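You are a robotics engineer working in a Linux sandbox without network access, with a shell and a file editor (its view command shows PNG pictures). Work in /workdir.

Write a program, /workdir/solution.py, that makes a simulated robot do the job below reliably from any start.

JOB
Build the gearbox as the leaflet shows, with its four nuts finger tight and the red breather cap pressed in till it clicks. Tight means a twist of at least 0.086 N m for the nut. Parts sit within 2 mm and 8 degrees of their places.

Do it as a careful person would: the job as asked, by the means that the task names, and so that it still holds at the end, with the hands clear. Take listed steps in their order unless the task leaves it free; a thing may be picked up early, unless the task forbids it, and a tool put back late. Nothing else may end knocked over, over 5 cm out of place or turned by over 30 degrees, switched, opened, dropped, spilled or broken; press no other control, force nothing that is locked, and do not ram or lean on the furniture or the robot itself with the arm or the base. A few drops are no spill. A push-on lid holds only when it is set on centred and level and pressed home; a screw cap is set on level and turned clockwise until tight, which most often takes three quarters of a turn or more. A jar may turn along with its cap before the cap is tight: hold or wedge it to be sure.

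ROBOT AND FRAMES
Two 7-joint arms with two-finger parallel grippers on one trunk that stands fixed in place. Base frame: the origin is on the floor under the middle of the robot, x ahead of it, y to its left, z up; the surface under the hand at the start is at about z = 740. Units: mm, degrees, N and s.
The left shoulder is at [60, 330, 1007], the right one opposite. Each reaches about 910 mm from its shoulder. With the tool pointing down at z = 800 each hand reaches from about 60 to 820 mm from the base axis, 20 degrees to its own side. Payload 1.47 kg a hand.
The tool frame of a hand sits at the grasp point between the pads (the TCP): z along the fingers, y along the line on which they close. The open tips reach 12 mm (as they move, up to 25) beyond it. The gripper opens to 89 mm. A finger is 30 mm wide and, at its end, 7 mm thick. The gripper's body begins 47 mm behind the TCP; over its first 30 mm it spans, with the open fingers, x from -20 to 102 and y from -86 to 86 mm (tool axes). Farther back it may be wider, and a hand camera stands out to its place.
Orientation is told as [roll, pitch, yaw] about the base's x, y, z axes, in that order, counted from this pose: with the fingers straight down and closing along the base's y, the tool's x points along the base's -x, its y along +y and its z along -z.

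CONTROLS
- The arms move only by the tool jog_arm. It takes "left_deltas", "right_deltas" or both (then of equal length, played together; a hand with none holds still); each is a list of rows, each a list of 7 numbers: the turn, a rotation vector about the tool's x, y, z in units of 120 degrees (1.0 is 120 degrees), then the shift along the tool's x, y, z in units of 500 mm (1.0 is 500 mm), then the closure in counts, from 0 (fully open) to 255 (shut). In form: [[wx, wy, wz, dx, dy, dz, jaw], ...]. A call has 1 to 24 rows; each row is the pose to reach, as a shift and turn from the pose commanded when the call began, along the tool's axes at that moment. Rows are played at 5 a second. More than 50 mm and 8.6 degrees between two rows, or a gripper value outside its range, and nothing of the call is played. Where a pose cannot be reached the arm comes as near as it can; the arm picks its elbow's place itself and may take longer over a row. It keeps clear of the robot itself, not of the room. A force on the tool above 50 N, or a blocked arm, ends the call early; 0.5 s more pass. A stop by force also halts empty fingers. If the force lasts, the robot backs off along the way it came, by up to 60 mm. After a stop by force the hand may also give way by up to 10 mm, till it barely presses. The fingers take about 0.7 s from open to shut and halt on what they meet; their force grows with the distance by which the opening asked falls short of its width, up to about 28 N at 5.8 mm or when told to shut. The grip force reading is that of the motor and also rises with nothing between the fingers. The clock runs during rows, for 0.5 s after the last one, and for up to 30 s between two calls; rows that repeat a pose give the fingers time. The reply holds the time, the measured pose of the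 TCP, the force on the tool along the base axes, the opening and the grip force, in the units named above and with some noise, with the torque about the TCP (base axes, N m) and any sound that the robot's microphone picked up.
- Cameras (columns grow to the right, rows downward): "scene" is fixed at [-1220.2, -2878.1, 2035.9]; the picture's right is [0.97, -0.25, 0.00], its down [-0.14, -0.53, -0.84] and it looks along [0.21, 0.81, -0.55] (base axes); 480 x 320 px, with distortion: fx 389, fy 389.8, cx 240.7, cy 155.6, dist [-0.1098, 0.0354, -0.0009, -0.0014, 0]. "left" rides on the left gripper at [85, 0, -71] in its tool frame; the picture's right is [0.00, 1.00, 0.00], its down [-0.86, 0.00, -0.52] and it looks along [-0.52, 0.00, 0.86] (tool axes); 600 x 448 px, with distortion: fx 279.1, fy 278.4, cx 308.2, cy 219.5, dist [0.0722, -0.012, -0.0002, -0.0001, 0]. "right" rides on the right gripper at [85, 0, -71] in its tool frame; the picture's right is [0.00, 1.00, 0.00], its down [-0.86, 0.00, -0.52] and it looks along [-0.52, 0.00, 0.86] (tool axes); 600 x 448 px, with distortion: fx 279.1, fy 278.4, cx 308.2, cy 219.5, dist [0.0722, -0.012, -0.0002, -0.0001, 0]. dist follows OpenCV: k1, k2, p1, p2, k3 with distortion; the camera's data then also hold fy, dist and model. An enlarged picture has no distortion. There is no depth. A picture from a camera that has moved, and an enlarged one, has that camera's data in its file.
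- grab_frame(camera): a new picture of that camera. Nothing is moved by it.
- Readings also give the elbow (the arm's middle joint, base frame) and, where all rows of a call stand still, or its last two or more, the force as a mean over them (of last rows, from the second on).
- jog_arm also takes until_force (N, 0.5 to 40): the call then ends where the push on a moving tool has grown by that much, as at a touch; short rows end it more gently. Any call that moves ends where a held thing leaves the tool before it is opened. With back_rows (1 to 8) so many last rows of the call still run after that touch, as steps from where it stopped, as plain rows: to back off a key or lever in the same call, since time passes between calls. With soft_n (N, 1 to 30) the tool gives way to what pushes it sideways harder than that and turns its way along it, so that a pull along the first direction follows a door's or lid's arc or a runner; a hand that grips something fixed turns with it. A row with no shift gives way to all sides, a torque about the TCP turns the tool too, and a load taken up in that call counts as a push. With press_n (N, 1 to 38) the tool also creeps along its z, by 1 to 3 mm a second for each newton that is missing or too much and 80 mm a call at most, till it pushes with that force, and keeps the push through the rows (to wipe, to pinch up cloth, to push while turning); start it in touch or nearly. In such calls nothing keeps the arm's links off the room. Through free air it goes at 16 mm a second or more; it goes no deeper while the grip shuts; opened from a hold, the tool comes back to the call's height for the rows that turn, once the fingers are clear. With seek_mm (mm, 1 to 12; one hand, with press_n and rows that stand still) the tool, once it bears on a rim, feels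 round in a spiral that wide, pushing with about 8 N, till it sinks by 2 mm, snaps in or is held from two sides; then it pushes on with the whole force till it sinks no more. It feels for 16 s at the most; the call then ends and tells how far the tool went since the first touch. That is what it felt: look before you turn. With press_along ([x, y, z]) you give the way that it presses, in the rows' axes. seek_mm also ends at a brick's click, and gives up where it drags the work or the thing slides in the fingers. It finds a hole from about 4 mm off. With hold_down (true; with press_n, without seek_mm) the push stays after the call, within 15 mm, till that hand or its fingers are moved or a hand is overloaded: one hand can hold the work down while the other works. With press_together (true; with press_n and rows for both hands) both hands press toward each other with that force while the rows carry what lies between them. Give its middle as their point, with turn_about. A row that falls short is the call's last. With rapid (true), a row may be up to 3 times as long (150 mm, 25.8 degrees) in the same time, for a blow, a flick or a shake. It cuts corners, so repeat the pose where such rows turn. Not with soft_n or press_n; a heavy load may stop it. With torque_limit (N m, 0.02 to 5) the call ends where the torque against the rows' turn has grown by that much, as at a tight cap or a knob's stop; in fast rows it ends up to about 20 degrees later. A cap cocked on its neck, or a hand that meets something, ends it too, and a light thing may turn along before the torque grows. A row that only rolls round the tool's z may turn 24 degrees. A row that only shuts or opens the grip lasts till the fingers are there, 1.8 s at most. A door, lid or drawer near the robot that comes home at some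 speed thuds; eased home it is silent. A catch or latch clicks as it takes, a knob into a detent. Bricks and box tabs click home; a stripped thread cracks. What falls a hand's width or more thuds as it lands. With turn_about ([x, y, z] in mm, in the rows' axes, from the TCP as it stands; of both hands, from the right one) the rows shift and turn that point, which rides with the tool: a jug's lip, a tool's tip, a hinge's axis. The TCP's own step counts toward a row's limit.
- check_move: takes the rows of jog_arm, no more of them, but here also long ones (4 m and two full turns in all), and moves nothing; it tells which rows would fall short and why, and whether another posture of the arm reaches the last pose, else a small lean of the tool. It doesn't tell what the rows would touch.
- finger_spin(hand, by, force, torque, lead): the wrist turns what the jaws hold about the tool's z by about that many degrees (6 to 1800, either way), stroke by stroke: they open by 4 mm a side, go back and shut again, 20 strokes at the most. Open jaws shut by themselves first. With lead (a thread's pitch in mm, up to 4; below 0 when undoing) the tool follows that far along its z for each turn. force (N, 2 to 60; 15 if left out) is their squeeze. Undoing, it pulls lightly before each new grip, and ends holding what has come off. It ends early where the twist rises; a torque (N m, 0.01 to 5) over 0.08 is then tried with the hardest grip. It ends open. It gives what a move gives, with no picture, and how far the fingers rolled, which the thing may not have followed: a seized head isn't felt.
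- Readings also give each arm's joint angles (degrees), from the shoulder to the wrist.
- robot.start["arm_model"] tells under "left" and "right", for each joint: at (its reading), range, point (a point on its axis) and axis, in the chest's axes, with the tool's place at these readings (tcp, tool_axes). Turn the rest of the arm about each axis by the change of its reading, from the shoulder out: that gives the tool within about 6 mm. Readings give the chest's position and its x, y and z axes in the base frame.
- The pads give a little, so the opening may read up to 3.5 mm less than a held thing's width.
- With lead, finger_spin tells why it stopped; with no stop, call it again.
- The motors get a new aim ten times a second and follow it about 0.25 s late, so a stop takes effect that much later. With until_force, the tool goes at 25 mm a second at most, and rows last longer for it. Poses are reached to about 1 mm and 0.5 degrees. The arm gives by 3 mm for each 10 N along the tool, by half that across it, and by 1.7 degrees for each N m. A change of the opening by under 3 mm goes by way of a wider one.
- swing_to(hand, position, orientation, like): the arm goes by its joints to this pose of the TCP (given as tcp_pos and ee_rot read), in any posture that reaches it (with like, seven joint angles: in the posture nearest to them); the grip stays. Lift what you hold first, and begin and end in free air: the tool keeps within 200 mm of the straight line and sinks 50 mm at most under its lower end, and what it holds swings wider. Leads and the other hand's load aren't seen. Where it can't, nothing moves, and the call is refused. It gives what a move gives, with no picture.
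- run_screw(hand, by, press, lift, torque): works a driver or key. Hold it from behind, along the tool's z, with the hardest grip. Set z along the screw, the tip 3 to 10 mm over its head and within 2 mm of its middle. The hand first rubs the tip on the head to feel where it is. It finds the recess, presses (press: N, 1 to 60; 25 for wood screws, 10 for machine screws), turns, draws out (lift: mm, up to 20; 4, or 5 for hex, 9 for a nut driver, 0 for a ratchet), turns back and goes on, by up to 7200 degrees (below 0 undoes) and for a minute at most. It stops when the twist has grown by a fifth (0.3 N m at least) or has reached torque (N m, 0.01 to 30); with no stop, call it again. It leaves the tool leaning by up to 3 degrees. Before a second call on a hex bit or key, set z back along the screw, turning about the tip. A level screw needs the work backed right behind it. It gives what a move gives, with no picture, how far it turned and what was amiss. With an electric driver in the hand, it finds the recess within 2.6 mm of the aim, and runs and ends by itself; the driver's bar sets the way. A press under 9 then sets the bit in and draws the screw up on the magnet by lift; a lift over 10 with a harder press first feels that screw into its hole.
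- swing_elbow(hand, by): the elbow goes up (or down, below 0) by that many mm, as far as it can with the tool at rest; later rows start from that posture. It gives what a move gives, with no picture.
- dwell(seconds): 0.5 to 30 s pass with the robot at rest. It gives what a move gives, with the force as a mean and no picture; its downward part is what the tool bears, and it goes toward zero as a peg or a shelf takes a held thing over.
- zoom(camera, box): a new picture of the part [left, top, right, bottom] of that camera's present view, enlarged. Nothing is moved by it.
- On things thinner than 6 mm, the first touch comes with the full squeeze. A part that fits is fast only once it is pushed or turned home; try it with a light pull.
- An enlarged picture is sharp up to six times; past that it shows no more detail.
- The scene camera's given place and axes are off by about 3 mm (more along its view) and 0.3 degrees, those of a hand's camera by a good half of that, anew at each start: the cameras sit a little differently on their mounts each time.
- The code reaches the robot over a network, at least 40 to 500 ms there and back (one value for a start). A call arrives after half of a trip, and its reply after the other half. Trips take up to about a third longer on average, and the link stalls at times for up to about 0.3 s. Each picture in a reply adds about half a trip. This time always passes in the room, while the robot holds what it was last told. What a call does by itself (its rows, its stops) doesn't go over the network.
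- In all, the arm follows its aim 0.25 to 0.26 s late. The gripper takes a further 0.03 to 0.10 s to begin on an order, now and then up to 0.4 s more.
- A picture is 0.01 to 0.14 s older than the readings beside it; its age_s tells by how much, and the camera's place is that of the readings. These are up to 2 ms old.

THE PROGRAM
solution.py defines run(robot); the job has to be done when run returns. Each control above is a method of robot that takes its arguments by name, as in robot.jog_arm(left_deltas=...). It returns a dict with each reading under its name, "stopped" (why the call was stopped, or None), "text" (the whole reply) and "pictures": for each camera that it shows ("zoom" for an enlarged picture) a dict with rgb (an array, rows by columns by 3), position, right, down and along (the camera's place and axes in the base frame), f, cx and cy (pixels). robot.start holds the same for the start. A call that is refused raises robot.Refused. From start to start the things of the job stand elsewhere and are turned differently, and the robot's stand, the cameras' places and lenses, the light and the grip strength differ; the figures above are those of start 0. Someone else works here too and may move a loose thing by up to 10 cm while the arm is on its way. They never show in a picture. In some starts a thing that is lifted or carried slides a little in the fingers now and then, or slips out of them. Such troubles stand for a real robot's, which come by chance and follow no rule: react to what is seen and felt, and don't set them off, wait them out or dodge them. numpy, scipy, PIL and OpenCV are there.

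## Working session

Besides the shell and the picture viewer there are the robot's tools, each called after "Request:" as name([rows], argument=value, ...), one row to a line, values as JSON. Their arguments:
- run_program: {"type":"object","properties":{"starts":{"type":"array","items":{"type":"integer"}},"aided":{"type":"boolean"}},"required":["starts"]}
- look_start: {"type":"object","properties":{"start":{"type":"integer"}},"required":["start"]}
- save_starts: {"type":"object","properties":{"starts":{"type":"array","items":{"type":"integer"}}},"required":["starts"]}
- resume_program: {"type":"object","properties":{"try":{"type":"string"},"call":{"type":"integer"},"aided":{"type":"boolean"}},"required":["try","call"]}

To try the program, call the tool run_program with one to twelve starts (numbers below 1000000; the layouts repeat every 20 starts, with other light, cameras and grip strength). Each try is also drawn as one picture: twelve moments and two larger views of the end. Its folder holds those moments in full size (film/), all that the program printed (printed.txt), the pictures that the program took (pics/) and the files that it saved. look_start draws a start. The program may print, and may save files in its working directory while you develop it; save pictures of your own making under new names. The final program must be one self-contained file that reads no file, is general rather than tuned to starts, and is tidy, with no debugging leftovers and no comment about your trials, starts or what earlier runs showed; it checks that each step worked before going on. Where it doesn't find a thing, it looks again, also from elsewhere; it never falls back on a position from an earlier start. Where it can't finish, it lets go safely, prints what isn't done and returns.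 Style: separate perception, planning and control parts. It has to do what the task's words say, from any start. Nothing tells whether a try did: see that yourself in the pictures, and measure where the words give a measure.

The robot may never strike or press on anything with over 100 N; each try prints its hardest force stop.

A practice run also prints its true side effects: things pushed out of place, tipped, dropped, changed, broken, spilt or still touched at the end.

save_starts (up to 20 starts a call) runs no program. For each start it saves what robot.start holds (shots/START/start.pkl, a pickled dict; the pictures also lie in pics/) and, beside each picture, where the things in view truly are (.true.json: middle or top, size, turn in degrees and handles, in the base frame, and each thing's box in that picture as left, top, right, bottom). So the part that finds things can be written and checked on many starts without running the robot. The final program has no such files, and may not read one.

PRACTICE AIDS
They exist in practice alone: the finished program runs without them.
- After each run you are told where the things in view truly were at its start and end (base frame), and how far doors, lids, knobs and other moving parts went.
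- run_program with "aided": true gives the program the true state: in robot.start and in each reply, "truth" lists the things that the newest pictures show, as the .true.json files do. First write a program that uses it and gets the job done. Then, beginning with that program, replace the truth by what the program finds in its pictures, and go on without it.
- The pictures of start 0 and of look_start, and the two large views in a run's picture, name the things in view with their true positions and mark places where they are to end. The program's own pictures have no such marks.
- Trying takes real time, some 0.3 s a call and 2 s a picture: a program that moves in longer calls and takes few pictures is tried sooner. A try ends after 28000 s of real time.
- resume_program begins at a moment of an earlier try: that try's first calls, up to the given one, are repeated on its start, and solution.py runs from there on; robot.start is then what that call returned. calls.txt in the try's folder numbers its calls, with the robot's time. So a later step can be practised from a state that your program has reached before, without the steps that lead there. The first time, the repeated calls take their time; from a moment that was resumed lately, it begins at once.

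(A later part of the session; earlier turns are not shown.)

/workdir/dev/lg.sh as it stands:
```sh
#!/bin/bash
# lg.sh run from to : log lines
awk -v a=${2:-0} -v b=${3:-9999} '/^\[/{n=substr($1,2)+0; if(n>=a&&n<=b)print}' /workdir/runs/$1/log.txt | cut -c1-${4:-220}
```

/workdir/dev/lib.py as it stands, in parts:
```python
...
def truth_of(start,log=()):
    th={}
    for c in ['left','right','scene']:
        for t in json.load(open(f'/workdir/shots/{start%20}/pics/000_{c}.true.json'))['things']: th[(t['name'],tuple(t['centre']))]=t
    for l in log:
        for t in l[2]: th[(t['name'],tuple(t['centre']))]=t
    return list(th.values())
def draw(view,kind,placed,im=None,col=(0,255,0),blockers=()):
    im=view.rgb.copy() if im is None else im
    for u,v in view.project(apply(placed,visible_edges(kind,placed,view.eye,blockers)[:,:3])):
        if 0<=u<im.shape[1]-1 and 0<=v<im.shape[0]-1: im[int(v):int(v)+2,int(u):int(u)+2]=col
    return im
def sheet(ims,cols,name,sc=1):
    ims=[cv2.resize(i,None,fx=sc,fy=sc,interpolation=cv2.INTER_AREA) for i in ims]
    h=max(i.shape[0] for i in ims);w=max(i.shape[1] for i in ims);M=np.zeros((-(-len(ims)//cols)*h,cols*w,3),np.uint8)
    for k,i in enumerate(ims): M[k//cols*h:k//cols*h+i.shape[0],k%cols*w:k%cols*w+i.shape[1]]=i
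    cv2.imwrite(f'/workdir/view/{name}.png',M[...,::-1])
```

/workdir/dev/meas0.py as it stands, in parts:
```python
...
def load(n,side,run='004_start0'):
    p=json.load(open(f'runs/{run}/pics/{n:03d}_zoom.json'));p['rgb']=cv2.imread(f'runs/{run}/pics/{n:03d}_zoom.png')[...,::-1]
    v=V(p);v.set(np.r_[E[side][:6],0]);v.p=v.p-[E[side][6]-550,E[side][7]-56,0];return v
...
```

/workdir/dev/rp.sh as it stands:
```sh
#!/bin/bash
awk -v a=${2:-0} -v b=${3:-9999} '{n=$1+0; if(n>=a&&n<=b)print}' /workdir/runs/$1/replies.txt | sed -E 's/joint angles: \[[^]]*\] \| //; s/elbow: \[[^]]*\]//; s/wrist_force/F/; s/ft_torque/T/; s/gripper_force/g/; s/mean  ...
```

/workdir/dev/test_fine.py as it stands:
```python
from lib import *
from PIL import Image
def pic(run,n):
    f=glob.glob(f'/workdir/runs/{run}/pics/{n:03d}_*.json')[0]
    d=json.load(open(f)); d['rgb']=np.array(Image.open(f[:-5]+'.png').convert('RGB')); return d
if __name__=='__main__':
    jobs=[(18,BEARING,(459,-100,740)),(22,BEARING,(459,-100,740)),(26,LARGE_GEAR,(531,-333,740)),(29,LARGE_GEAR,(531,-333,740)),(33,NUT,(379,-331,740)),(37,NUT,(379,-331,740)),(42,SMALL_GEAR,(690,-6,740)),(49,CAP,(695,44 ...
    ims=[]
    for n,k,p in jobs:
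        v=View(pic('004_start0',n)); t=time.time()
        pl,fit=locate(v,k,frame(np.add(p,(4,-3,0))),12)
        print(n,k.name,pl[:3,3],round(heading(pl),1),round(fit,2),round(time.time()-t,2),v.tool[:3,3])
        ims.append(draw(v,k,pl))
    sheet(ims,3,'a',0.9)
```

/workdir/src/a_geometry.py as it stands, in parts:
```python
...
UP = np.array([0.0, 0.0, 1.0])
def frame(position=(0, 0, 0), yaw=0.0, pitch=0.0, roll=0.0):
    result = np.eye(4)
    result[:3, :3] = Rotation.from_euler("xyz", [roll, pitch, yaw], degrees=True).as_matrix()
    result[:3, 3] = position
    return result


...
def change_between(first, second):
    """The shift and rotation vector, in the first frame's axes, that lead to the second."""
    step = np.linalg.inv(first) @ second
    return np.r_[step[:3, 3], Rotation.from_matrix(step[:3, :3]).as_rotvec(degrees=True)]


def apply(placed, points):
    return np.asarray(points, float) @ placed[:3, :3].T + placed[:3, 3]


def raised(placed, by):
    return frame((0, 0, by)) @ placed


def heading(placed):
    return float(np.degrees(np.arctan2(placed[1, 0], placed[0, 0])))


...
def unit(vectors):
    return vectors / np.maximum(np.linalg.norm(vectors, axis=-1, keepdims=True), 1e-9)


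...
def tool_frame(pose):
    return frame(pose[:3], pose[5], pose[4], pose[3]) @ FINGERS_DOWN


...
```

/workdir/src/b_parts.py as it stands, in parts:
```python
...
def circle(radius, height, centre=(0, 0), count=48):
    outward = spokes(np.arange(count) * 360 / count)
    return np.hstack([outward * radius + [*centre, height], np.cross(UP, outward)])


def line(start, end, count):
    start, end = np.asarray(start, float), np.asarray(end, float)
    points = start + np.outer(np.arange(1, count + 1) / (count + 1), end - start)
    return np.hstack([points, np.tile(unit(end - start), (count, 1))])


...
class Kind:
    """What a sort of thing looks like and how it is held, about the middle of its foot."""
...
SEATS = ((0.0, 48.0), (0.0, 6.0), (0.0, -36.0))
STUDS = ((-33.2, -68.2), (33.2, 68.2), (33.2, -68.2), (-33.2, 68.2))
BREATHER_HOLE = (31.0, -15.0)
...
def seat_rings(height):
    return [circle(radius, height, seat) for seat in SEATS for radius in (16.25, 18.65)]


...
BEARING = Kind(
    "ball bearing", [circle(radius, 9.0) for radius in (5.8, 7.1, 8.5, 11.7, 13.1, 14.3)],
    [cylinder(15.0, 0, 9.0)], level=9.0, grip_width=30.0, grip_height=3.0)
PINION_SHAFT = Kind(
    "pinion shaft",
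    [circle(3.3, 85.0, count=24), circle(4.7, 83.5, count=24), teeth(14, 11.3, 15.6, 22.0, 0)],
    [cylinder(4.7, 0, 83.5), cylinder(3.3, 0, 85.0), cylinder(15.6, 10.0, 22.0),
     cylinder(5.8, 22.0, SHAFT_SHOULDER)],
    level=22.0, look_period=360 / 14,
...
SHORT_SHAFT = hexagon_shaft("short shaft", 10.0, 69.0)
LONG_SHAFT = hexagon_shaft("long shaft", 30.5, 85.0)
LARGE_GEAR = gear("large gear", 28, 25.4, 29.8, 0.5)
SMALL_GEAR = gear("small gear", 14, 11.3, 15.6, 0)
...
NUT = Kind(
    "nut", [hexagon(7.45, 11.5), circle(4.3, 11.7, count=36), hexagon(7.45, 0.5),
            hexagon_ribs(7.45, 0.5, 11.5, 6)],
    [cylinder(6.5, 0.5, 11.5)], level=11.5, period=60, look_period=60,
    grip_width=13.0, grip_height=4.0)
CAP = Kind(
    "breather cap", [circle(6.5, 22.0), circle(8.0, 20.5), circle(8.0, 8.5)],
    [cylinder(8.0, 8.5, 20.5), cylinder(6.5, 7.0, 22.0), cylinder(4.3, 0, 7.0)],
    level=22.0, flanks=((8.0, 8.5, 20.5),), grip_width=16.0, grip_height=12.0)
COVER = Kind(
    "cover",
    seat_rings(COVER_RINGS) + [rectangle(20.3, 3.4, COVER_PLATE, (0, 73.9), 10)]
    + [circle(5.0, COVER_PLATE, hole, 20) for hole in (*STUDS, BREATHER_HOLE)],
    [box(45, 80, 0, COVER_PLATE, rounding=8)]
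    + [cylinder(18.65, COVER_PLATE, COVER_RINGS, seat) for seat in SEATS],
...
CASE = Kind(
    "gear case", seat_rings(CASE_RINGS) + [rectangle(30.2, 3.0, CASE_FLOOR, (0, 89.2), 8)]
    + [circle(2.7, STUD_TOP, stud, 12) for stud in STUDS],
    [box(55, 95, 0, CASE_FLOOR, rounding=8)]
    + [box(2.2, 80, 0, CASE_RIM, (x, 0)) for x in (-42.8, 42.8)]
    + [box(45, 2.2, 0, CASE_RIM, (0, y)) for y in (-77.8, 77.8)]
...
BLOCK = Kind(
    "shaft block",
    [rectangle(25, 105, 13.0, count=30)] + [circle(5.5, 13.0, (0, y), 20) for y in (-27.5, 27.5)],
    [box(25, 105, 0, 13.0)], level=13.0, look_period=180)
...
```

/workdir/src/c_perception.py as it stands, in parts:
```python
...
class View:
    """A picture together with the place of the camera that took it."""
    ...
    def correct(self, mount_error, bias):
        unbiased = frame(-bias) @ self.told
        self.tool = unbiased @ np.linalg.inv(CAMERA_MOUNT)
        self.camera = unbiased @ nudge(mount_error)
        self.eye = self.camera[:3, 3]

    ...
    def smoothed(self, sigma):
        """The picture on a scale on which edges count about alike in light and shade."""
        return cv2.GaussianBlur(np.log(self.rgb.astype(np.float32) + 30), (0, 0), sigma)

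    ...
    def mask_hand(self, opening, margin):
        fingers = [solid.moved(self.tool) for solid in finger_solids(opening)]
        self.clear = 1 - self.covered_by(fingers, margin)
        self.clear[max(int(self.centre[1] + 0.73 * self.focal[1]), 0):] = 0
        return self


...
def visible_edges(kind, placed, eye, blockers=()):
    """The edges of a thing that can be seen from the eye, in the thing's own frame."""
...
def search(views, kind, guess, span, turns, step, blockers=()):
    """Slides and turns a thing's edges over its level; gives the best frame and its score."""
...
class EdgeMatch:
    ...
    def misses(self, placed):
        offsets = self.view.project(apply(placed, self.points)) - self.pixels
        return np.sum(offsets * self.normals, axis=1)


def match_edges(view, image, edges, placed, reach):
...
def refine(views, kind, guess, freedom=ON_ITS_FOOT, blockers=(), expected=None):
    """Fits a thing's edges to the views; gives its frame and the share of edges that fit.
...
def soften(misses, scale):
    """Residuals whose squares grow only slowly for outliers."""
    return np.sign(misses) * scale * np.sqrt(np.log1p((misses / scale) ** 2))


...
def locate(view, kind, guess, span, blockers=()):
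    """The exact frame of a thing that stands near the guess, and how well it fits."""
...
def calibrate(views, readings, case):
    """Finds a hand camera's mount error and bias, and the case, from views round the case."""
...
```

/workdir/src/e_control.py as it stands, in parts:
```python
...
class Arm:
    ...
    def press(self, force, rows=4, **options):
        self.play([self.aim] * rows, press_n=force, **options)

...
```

View /workdir/view/a.png

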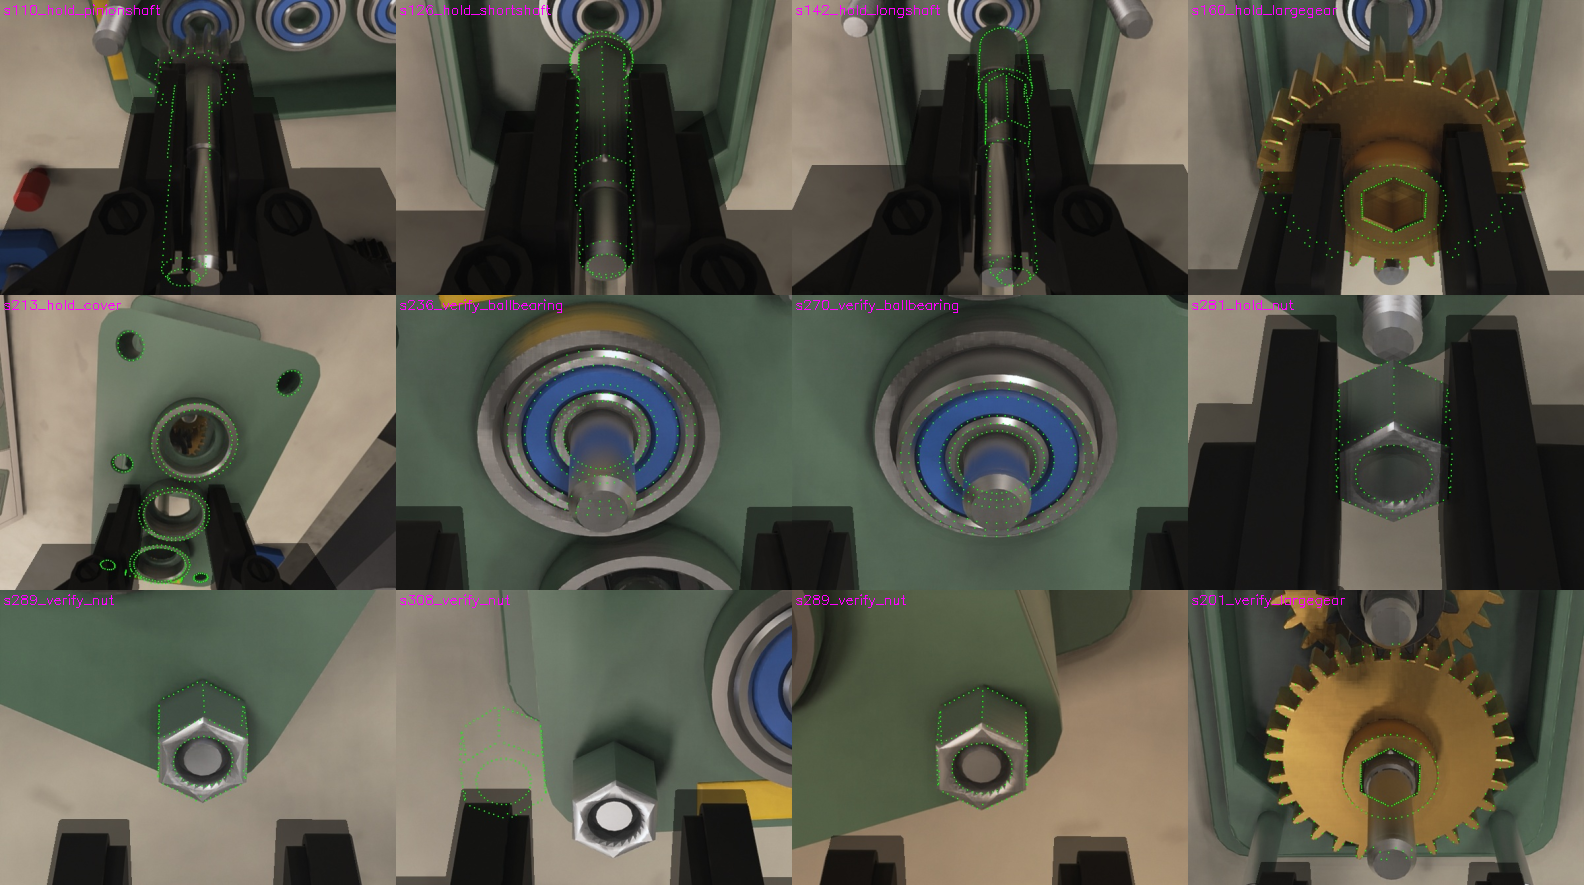

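```bash
cd /workdir
ls runs/008_start4/pics | tr '\n' ' ' | cut -c1-900; cat > dev/m3.py <<'EOF'
from lib import *
from test_fine import pic
import re
# height of case rings relative to parts on the bench, from two-view pairs in run 004 (uncalibrated, same geometry)
def pair(a,b,k,p,span=12):
    out=[]
    for n in (a,b):
        v=View(pic('004_start0',n))
        if k in (CASE,COVER):
            kk=Kind('r',seat_rings(k.level),k.solids,k.level)
            pl,s=search([v],kk,p,15,np.arange(-3,3.1,.75),.5);pl,fit=refine([v],kk,pl)
        else: pl,fit=locate(v,k,p,span)
        c=apply(pl,(0,6 if k in(CASE,COVER) else 0,k.level));out.append((v.eye,c,fit))
    # triangulate
    A=[];B=[]
    for e,c,f in out:
        d=unit(c-e);M=np.eye(3)-np.outer(d,d);A.append(M);B.append(M@e)
    X=np.linalg.lstsq(np.vstack(A),np.concatenate(B),rcond=None)[0]
    print(k.name,a,b,'dz',round(X[2]-740-k.level,2),[ (np.round(e-c),round(f,2)) for e,c,f in out])
pair(18,22,BEARING,frame((459,-100,740)))
pair(26,29,LARGE_GEAR,frame((531,-333,740)))
pair(33,37,NUT,frame((379,-331,740)))
pair(5,11,CASE,frame((550,50,740)))
pair(60,64,PINION_SHAFT,frame((361,238,740)))
pair(90,94,COVER,frame((657,401,740),-20))
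E=[]
for run,st in (('008_start4',4),('008_start13',13),('008_start10',10)):
    tr=truth_of(st);f=open(f'runs/{run}/snaps.pkl','rb')
    while True:
        try:n,tag,name,pl,cam,tool=pickle.load(f)
        except EOFError:break
        if tag!='inspect':continue
        t=min(tr,key=lambda t:np.hypot(*(pl[:2,3]-t['centre'][:2])));e=pl[:2,3]-t['centre'][:2]
        if np.hypot(*e)>4:continue
        d=unit(pl[:2,3]-cam[:2,3]);E.append((e@d,np.cross(np.r_[d,0],np.r_[e,0])[2]));print(name[:6],round(e@d,2),end='; ')
    print()
print(np.mean(E,0),np.std(E,0),len(E))
EOF
python3 dev/m3.py
```

```text
000_left.json 000_left.png 000_right.json 000_right.png 000_scene.json 000_scene.png 006_left.json 006_left.png 008_left.json 008_left.png 011_left.json 011_left.png 013_left.json 013_left.png 016_left.json 016_left.png 020_right.json 020_right.png 023_right.json 023_right.png 025_right.json 025_right.png 028_right.json 028_right.png 030_right.json 030_right.png 034_zoom.json 034_zoom.png 037_zoom.json 037_zoom.png 039_zoom.json 039_zoom.png 042_zoom.json 042_zoom.png 044_zoom.json 044_zoom.png 050_zoom.json 050_zoom.png 052_zoom.json 052_zoom.png 055_zoom.json 055_zoom.png 057_zoom.json 057_zoom.png 060_zoom.json 060_zoom.png 066_zoom.json 066_zoom.png 076_zoom.json 076_zoom.png 082_zoom.json 082_zoom.png 087_zoom.json 087_zoom.png 098_zoom.json 098_zoom.png 103_zoom.json 103_zoom.png 107_zoom.json 107_zoom.png 117_zoom.json 117_zoom.png 122_zoom.json 122_zoom.png 127_zoom.json 127_zoom
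ball bearing 18 22 dz 0.73 [(array([ -5.,   1., 165.]), 0.99), (array([-176.,    2.,   94.]), 0.81)]
large gear 26 29 dz 0.41 [(array([-12.,   1., 160.]), 0.83), (array([-174.,    2.,   86.]), 0.71)]
nut 33 37 dz 0.51 [(array([ -8.,   2., 164.]), 0.83), (array([-141.,   -0.,  109.]), 0.82)]
gear case 5 11 dz -0.7 [(array([-25.,  -3., 233.]), 1.0), (array([-213.,   -3.,  146.]), 0.94)]
pinion shaft 60 64 dz 0.32 [(array([ -9.,   0., 252.]), 0.69), (array([-161.,    1.,  161.]), 0.83)]
cover 90 94 dz -0.57 [(array([-25.,  -5., 218.]), 0.88), (array([-201.,   69.,  138.]), 0.81)]
ball b -0.03; ball b 0.67; ball b -0.01; pinion 0.7; short  0.86; long s 0.08; large  -0.23; small  0.76; large  1.01; cover 0.48; ball b -0.0; ball b 0.47; ball b 0.65; nut 0.61; nut 0.25; nut -0.14; 
ball b 0.04; ball b 0.62; ball b 0.94; pinion 0.17; short  0.52; long s 0.53; large  0.21; small  0.37; large  0.25; cover 0.41; ball b 0.42; nut 0.8; nut 0.68; 
ball b 0.2; ball b 0.61; ball b 0.13; 
[ 0.41 -0.02] [0.32 0.36] 32
```

```bash
cd /workdir && head -12 runs/008_start13/calls.txt | cut -c1-150; grep -n -B16 -m1 finger_spin runs/008_start13/calls.txt | cut -c1-100; tail -2 runs/008_start13/calls.txt | cut -c1-100; cat > dev/runlib.py <<'EOF'
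from lib import *
from PIL import Image
import re,os
def load_run(run):
    """picture calls of a run: list of dict(n, side, pic, tool, width)"""
    files=sorted(f for f in glob.glob(f'/workdir/runs/{run}/pics/*.json') if not os.path.basename(f).startswith('000'))
    files.sort(key=lambda f:int(os.path.basename(f).split('_')[0]))
    last={};out=[]
    for l in open(f'/workdir/runs/{run}/replies.txt'):
        n,name=l.split()[:2]
        side='left' if re.search(r"\{[^}]*left",l) else 'right'
        if name in('zoom','grab_frame'):
            if len(out)>=len(files):break
            out.append(dict(n=int(n),side=side,wide=name!='zoom',file=files[len(out)],**last.get(side,{})))
        else:
            m=re.search(r'tcp_pos: (\[.*?\]) \| ee_rot: (\[.*?\]).*width: ([-\d.]+)',l)
            if m:last[side]=dict(tool=tool_frame(np.r_[eval(m[1]),eval(m[2])]),width=float(m[3]))
    return out
def picture(c):
    d=json.load(open(c['file']));d['rgb']=np.array(Image.open(c['file'][:-5]+'.png').convert('RGB'));return d
def snaps(run):
    f=open(f'/workdir/runs/{run}/snaps.pkl','rb');o={}
    while True:
        try:r=pickle.load(f)
        except EOFError:return o
        o[r[0]]=r
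KINDS={k.name:k for k in (BEARING,PINION_SHAFT,SHORT_SHAFT,LONG_SHAFT,LARGE_GEAR,SMALL_GEAR,NUT,CAP,COVER,CASE,BLOCK)}
EOF
sed -i 's/^CASE_FLOOR, CASE_RINGS, CASE_RIM, STUD_TOP = .*/CASE_FLOOR, CASE_RINGS, CASE_RIM, STUD_TOP = 7.0, 11.0, 27.0, 75.0/' src/b_parts.py
cat > dev/m4.py <<'EOF'
from runlib import *
def fit_circle(views,placed,c,r,z,reach=.7):
    x=np.array([*c,z,r],float)
    for rc in (reach,.4,.3):
        e=circle(x[3],x[2],x[:2],36);ms=[match_edges(v,v.smoothed(.9),e,placed,rc) for v in views]
        def res(t):
            for m in ms:m.points=circle(t[3],t[2],t[:2],36)[:,:3]
            return soften(np.concatenate([m.misses(placed)*m.weights for m in ms]),.15)
        x=least_squares(res,x).x
    return x
if __name__=='__main__':
  CAL={}
  for run,c in (('008_start4',(500,50)),('008_start13',(400,-50)),('008_start10',(400,50))):
    R=load_run(run);Z=[r for r in R if not r['wide']][:10];allv=[]
    for k in (0,5):
        vs=[View(picture(r)).mask_hand(89,.4) for r in Z[k:k+5]]
        me,b,pl=calibrate(vs,[r['tool'] for r in Z[k:k+5]],frame((*c,740)))
        for v in vs:v.correct(me,b)
        print(run,me,b,pl[:3,3],round(heading(pl),2));allv+=vs;CAL[run,Z[k]['side']]=(me,b)
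    pl=frame((*c,740))
    print([fit_circle(allv,pl,s,r,11) for s in SEATS for r in (16.25,18.65)])
    print([fit_circle(allv,pl,s,2.7,75,1.2) for s in STUDS])
  pickle.dump(CAL,open('view/cal.pkl','wb'))
  sheet([draw(v,CASE,pl) for v in allv],5,'a',.5)
EOF
python3 dev/m4.py
```

```text
1 6.0 s swing_to
2 8.5 s swing_to
3 10.3 s jog_arm
4 12.1 s jog_arm
5 12.2 s grab_frame
6 15.1 s jog_arm
7 15.2 s grab_frame
8 18.2 s jog_arm
9 18.3 s grab_frame
10 21.0 s jog_arm
11 21.1 s grab_frame
12 24.0 s jog_arm
268-268 557.6 s jog_arm
269-269 559.5 s jog_arm
270-270 559.5 s zoom
271-271 561.1 s jog_arm
272-272 565.3 s jog_arm
273-273 565.4 s zoom
274-274 566.7 s jog_arm
275-275 568.8 s jog_arm
276-276 574.1 s jog_arm
277-277 575.4 s jog_arm
278-278 578.0 s jog_arm
279-279 580.9 s jog_arm
280-280 582.9 s jog_arm
281-281 583.0 s zoom
282-282 584.4 s jog_arm
283-283 586.0 s jog_arm
284:284 652.9 s finger_spin
297 753.6 s jog_arm
298 756.2 s jog_arm
008_start4 [-1.49 -1.06  2.01  0.05  0.14  0.05] [-0.4  -0.17  0.34] [500.28  49.91 740.  ] -0.02
008_start4 [-0.82 -0.28 -3.45  0.05 -0.06 -0.14] [ 1.09 -0.41 -0.39] [500.37  49.82 740.  ] 0.04
[array([ 0.31, 47.88, 11.09, 16.27]), array([ 0.32, 47.87, 11.03, 18.66]), array([ 0.33,  5.86, 11.08, 16.27]), array([ 0.33,  5.85, 11.  , 18.65]), array([  0.34, -36.15,  11.08,  16.28]), array([  0.36, -36.16,  11.  ,  18.65])]
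[array([-32.78, -68.14,  74.88,   2.81]), array([33.33, 67.85, 75.18,  2.79]), array([ 33.24, -68.12,  74.75,   2.81]), array([-32.59,  67.81,  75.19,   2.78])]
008_start13 [ 1.37  0.03  2.55 -0.09 -0.11  0.23] [0.23 0.36 0.33] [400.09 -50.   740.  ] -0.12
008_start13 [ 1.37 -0.91  1.41 -0.01 -0.05 -0.2 ] [-1.11 -0.33 -0.35] [400.1 -49.9 740. ] -0.01
[array([ 0.16, 48.05, 10.99, 16.25]), array([ 0.17, 48.05, 10.96, 18.7 ]), array([ 0.1 ,  6.04, 10.98, 16.25]), array([ 0.1 ,  6.04, 10.89, 18.68]), array([  0.05, -35.96,  10.94,  16.25]), array([  0.05, -35.97,  10.84,  18.69])]
[array([-33.12, -67.91,  75.04,   2.82]), array([33.  , 68.07, 75.12,  2.81]), array([ 32.94, -68.02,  74.9 ,   2.84]), array([-32.93,  68.09,  75.07,   2.79])]
008_start10 [-0.17  0.31  0.81 -0.03 -0.18 -0.01] [0.34 0.14 0.39] [399.63  49.75 740.  ] -0.1
008_start10 [ 0.63 -2.4  -1.32  0.17 -0.03  0.15] [-0.87  0.57 -0.48] [399.65  49.94 740.  ] 0.02
[array([-0.33, 47.89, 10.9 , 16.31]), array([-0.31, 47.88, 10.87, 18.66]), array([-0.37,  5.84, 10.9 , 16.3 ]), array([-0.36,  5.82, 10.82, 18.64]), array([ -0.39, -36.19,  10.92,  16.3 ]), array([ -0.37, -36.22,  10.84,  18.65])]
[array([-33.52, -68.24,  74.65,   2.8 ]), array([32.68, 68.03, 75.12,  2.76]), array([ 32.6 , -68.33,  74.57,   2.82]), array([-33.23,  68.01,  75.21,   2.78])]
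```

```bash
cd /workdir && sed -i 's/^STUDS = .*/STUDS = ((-33.0, -68.0), (33.0, 68.0), (33.0, -68.0), (-33.0, 68.0))/; s/circle(2.7, STUD_TOP/circle(2.8, STUD_TOP/; s/^COVER_PLATE, COVER_SEAT, COVER_RINGS = .*/COVER_PLATE, COVER_SEAT, COVER_RINGS = 37.0, 37.5, 46.5/' src/b_parts.py && cat > dev/m5.py <<'EOF'
from runlib import *
from m4 import fit_circle
CAL=pickle.load(open('view/cal.pkl','rb'))
for run,c in (('008_start4',(500.3,49.87)),('008_start13',(400.1,-49.95))):
    R={r['n']:r for r in load_run(run)};S=snaps(run);case=frame((*c,740))
    V=lambda n:View(picture(R[n]),*CAL[run,R[n]['side']]).mask_hand(R[n]['width'],.4)
    ns=[n for n,s in S.items() if s[1]=='verify']
    for n in ns:
        _,tag,name,pl,cam,tool=S[n];k=KINDS[name]
        xy=min([*SEATS,*STUDS,(0,0)],key=lambda p:np.hypot(*(pl[:2,3]-c-p)))
        best=max((refine([V(n)],k,frame((*np.add(c,xy),pl[2,3]+dz),heading(pl)),np.array([.01,.01,10,.01,.01,10])) for dz in (-3,-2,-1,0,1)),key=lambda r:r[1])
        print(n,name,round(best[0][2,3]-740,2),round(best[1],2),end=' | ')
    print()
    n0=[n for n in ns if S[n][2]=='cover'][0];vs=[V(n) for n in S if n>=n0 and S[n][1]=='verify']
    print([fit_circle(vs[:5],case,s,r,73.5) for s in SEATS for r in (16.25,18.65)])
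    n=[n for n in S if S[n][2]=='cover'][0];v=V(n)
    kk=Kind('r',seat_rings(46.5),COVER.solids,46.5);pl,f=refine([v],kk,S[n][3])
    print([fit_circle([v],pl,s,5,37) for s in (*STUDS,BREATHER_HOLE)])
    for s in (*STUDS,BREATHER_HOLE):
        kk=Kind('r',[circle(5,37,s)],[],37);p2,f=refine([v],kk,pl,np.array([5,5,.01,.01,.01,.01]));print(change_between(pl,p2)[:2],round(f,2),end='')
    print(apply(np.linalg.inv(pl),v.eye))
    sheet([draw(v,COVER,pl),draw(vs[0],COVER,raised(case,27))],2,'a')
EOF
python3 dev/m5.py
```

```text
65 ball bearing 6.52 0.63 | 82 ball bearing 5.83 0.92 | 98 ball bearing 6.09 0.66 | 115 pinion shaft 6.42 0.58 | 131 short shaft 6.29 0.77 | 147 long shaft 6.5 0.56 | 165 large gear 16.04 0.71 | 183 small gear 37.28 0.69 | 201 large gear 38.04 0.48 | 218 cover 26.15 0.65 | 236 ball bearing 64.82 0.59 | 252 ball bearing 64.82 0.74 | 270 ball bearing 72.12 0.67 | 289 nut 64.15 0.52 | 308 nut 57.78 0.09 | 
[array([-0.01, 47.77, 73.31, 16.27]), array([-0.01, 47.56, 73.02, 18.6 ]), array([ 0.14,  5.6 , 73.29, 16.29]), array([ 0.17,  5.55, 73.16, 18.65]), array([  0.2 , -36.37,  73.34,  16.3 ]), array([  0.19, -36.44,  73.18,  18.63])]
[array([-29557.96,   5753.39, -93785.72,   2742.2 ]), array([  1717.58,  18407.04, -20761.3 ,    532.36]), array([  13216.07,    9793.38, -157475.9 ,    4598.7 ]), array([ -5589.06,  15596.18, -17570.83,    479.74]), array([ 19.55, -76.37, 198.41,   0.14])]
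[-0.35  0.05] 0.88[0.44 0.55] 0.19[-0.09  0.18] 0.73[0.28 0.38] 0.5[ 0.06 -0.07] 0.9[ 19.2  -78.22 203.29]
64 ball bearing 6.87 0.81 | 80 ball bearing 5.8 0.92 | 96 ball bearing 6.25 0.82 | 112 pinion shaft 7.29 0.46 | 129 short shaft 5.65 0.74 | 147 long shaft 6.77 0.42 | 163 large gear 18.3 0.35 | 179 small gear 37.13 0.69 | 200 large gear 36.58 0.77 | 217 cover 26.87 0.61 | 233 ball bearing 64.33 0.53 | 249 ball bearing 69.85 0.5 | 270 ball bearing 70.14 0.58 | 289 nut 63.55 0.76 | 
[array([ 0.44, 47.76, 73.2 , 16.28]), array([ 0.42, 47.83, 73.3 , 18.59]), array([ 0.36,  5.94, 73.35, 16.26]), array([ 0.36,  5.74, 73.02, 18.61]), array([  0.43, -36.57,  72.66,  16.24]), array([  0.48, -37.24,  71.84,  18.77])]
[array([ -610.52, -5432.43, -5736.84,   150.57]), array([-14.82,  87.44, 199.6 ,   0.15]), array([  3529.06, -11165.4 , -11897.01,    311.25]), array([-16.97,  87.4 , 199.36,   0.17]), array([-15.2 ,  85.47, 200.73,   0.12])]
[-0.89  0.26] 0.31[0.13 0.02] 0.54[0.11 0.54] 0.35[-0.45 -0.07] 0.92[-0.11  0.1 ] 0.98[-16.39  88.07 204.97]
```

View /workdir/view/a.png

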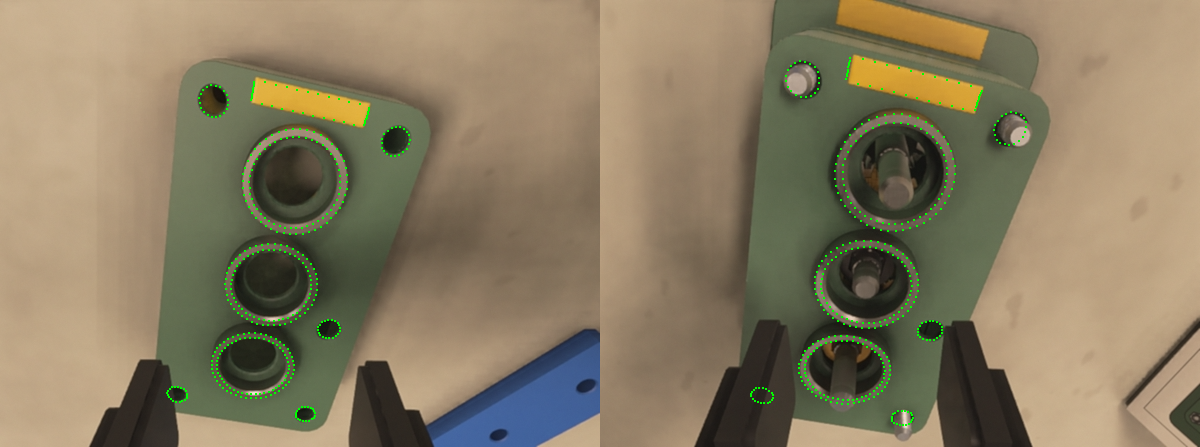

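```bash
cd /workdir
cat > dev/m6.py <<'EOF'
from runlib import *
CAL=pickle.load(open('view/cal.pkl','rb'))
for run,c in (('008_start4',(500.3,49.87)),('008_start13',(400.1,-49.95)),('008_start10',(399.64,49.85))):
    Z=[r for r in load_run(run) if not r['wide']][:10];case=frame((*c,740))
    vs=[View(picture(r),*CAL[run,r['side']]).mask_hand(89,.4) for r in Z];ims=[v.smoothed(.9) for v in vs]
    def fit(a,b,n):
        x=np.zeros(2);n=unit(np.array([*n,0.]))
        mk=lambda t:line(np.add(a,n*t[0]+UP*t[1]),np.add(b,n*t[0]+UP*t[1]),14)
        for rc in (1.2,.6,.4):
            ms=[]
            for v,im in zip(vs,ims):
                e=visible_edges(Kind('k',[mk(np.zeros(2))],CASE.solids,0),case,v.eye)
                if len(e):e[:,:3]+=n*x[0]+UP*x[1];ms.append(match_edges(v,im,e,case,rc))
            x=x+least_squares(lambda t:np.r_[soften(np.concatenate([m.misses(case@frame(n*t[0]+UP*t[1]))*m.weights for m in ms]),.15),.1*t],np.zeros(2)).x
        return x,int(sum(m.weights.sum() for m in ms))
    print('flange x',[fit((s*55,-80,7),(s*55,80,7),(s,0)) for s in(-1,1)],'y',[fit((-42,s*95,7),(42,s*95,7),(0,s)) for s in(-1,1)])
    print('rim in x',[fit((s*41,-45,27),(s*41,45,27),(s,0)) for s in(-1,1)],'y',[fit((-11,s*75,27),(11,s*75,27),(0,s)) for s in(-1,1)])
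    print('diag',[fit((a*41,b*50,27),(a*13,b*75,27),(a*.666,b*.746)) for a in(-1,1) for b in (-1,1)])
    print('rim out x',[fit((s*45,-65,27),(s*45,65,27),(s,0)) for s in(-1,1)],'y',[fit((-33,s*80,27),(33,s*80,27),(0,s)) for s in(-1,1)])
    print('yellow',[fit((-29,y,7),(29,y,7),(0,1)) for y in(86.2,92.2)])
EOF
python3 dev/m6.py | sed 's/array//g'
```

```text
flange x [(([-0.6 ,  0.04]), 81), (([-0.2 , -0.72]), 84)] y [(([0., 0.]), 0), (([-0.44, -0.26]), 1)]
rim in x [(([ 0.04, -1.39]), 129), (([ 0.16, -1.15]), 129)] y [(([ 0.91, -0.36]), 0), (([0.15, 0.36]), 23)]
diag [(([-0.17, -1.71]), 76), (([-0.35, -1.38]), 82), (([-0.32, -1.39]), 64), (([-0.19, -1.14]), 111)]
rim out x [(([-0.2 , -1.29]), 112), (([-0.12, -0.94]), 108)] y [(([ 0.48, -0.17]), 8), (([-0.03, -0.88]), 28)]
yellow [(([0., 0.]), 0), (([0., 0.]), 0)]
flange x [(([-0.01, -1.75]), 72), (([-0.27, -0.74]), 80)] y [(([0., 0.]), 0), (([0., 0.]), 0)]
rim in x [(([ 0.1 , -1.49]), 130), (([ 0.18, -1.36]), 130)] y [(([0., 0.]), 0), (([ 0.21, -0.04]), 22)]
diag [(([-0.09, -1.95]), 47), (([-0.23, -1.55]), 107), (([-0.36, -1.53]), 74), (([-0.15, -1.14]), 104)]
rim out x [(([-0.01, -1.57]), 119), (([-0.14, -1.08]), 123)] y [(([0., 0.]), 0), (([0.46, 0.2 ]), 20)]
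yellow [(([0., 0.]), 0), (([0., 0.]), 0)]
flange x [(([-0.58,  0.38]), 92), (([-0.11, -1.49]), 80)] y [(([0., 0.]), 0), (([0., 0.]), 0)]
rim in x [(([ 0.03, -1.16]), 127), (([ 0.21, -1.51]), 132)] y [(([ 0.68, -0.27]), 0), (([0.27, 0.07]), 17)]
diag [(([-0.07, -1.59]), 73), (([-0.27, -1.56]), 97), (([-0.2 , -1.84]), 56), (([-0.17, -1.37]), 109)]
rim out x [(([-0.17, -1.05]), 119), (([-0.04, -1.37]), 113)] y [(([ 0.2 , -0.08]), 2), (([-0.12, -1.23]), 28)]
yellow [(([0., 0.]), 0), (([0., 0.]), 0)]
```

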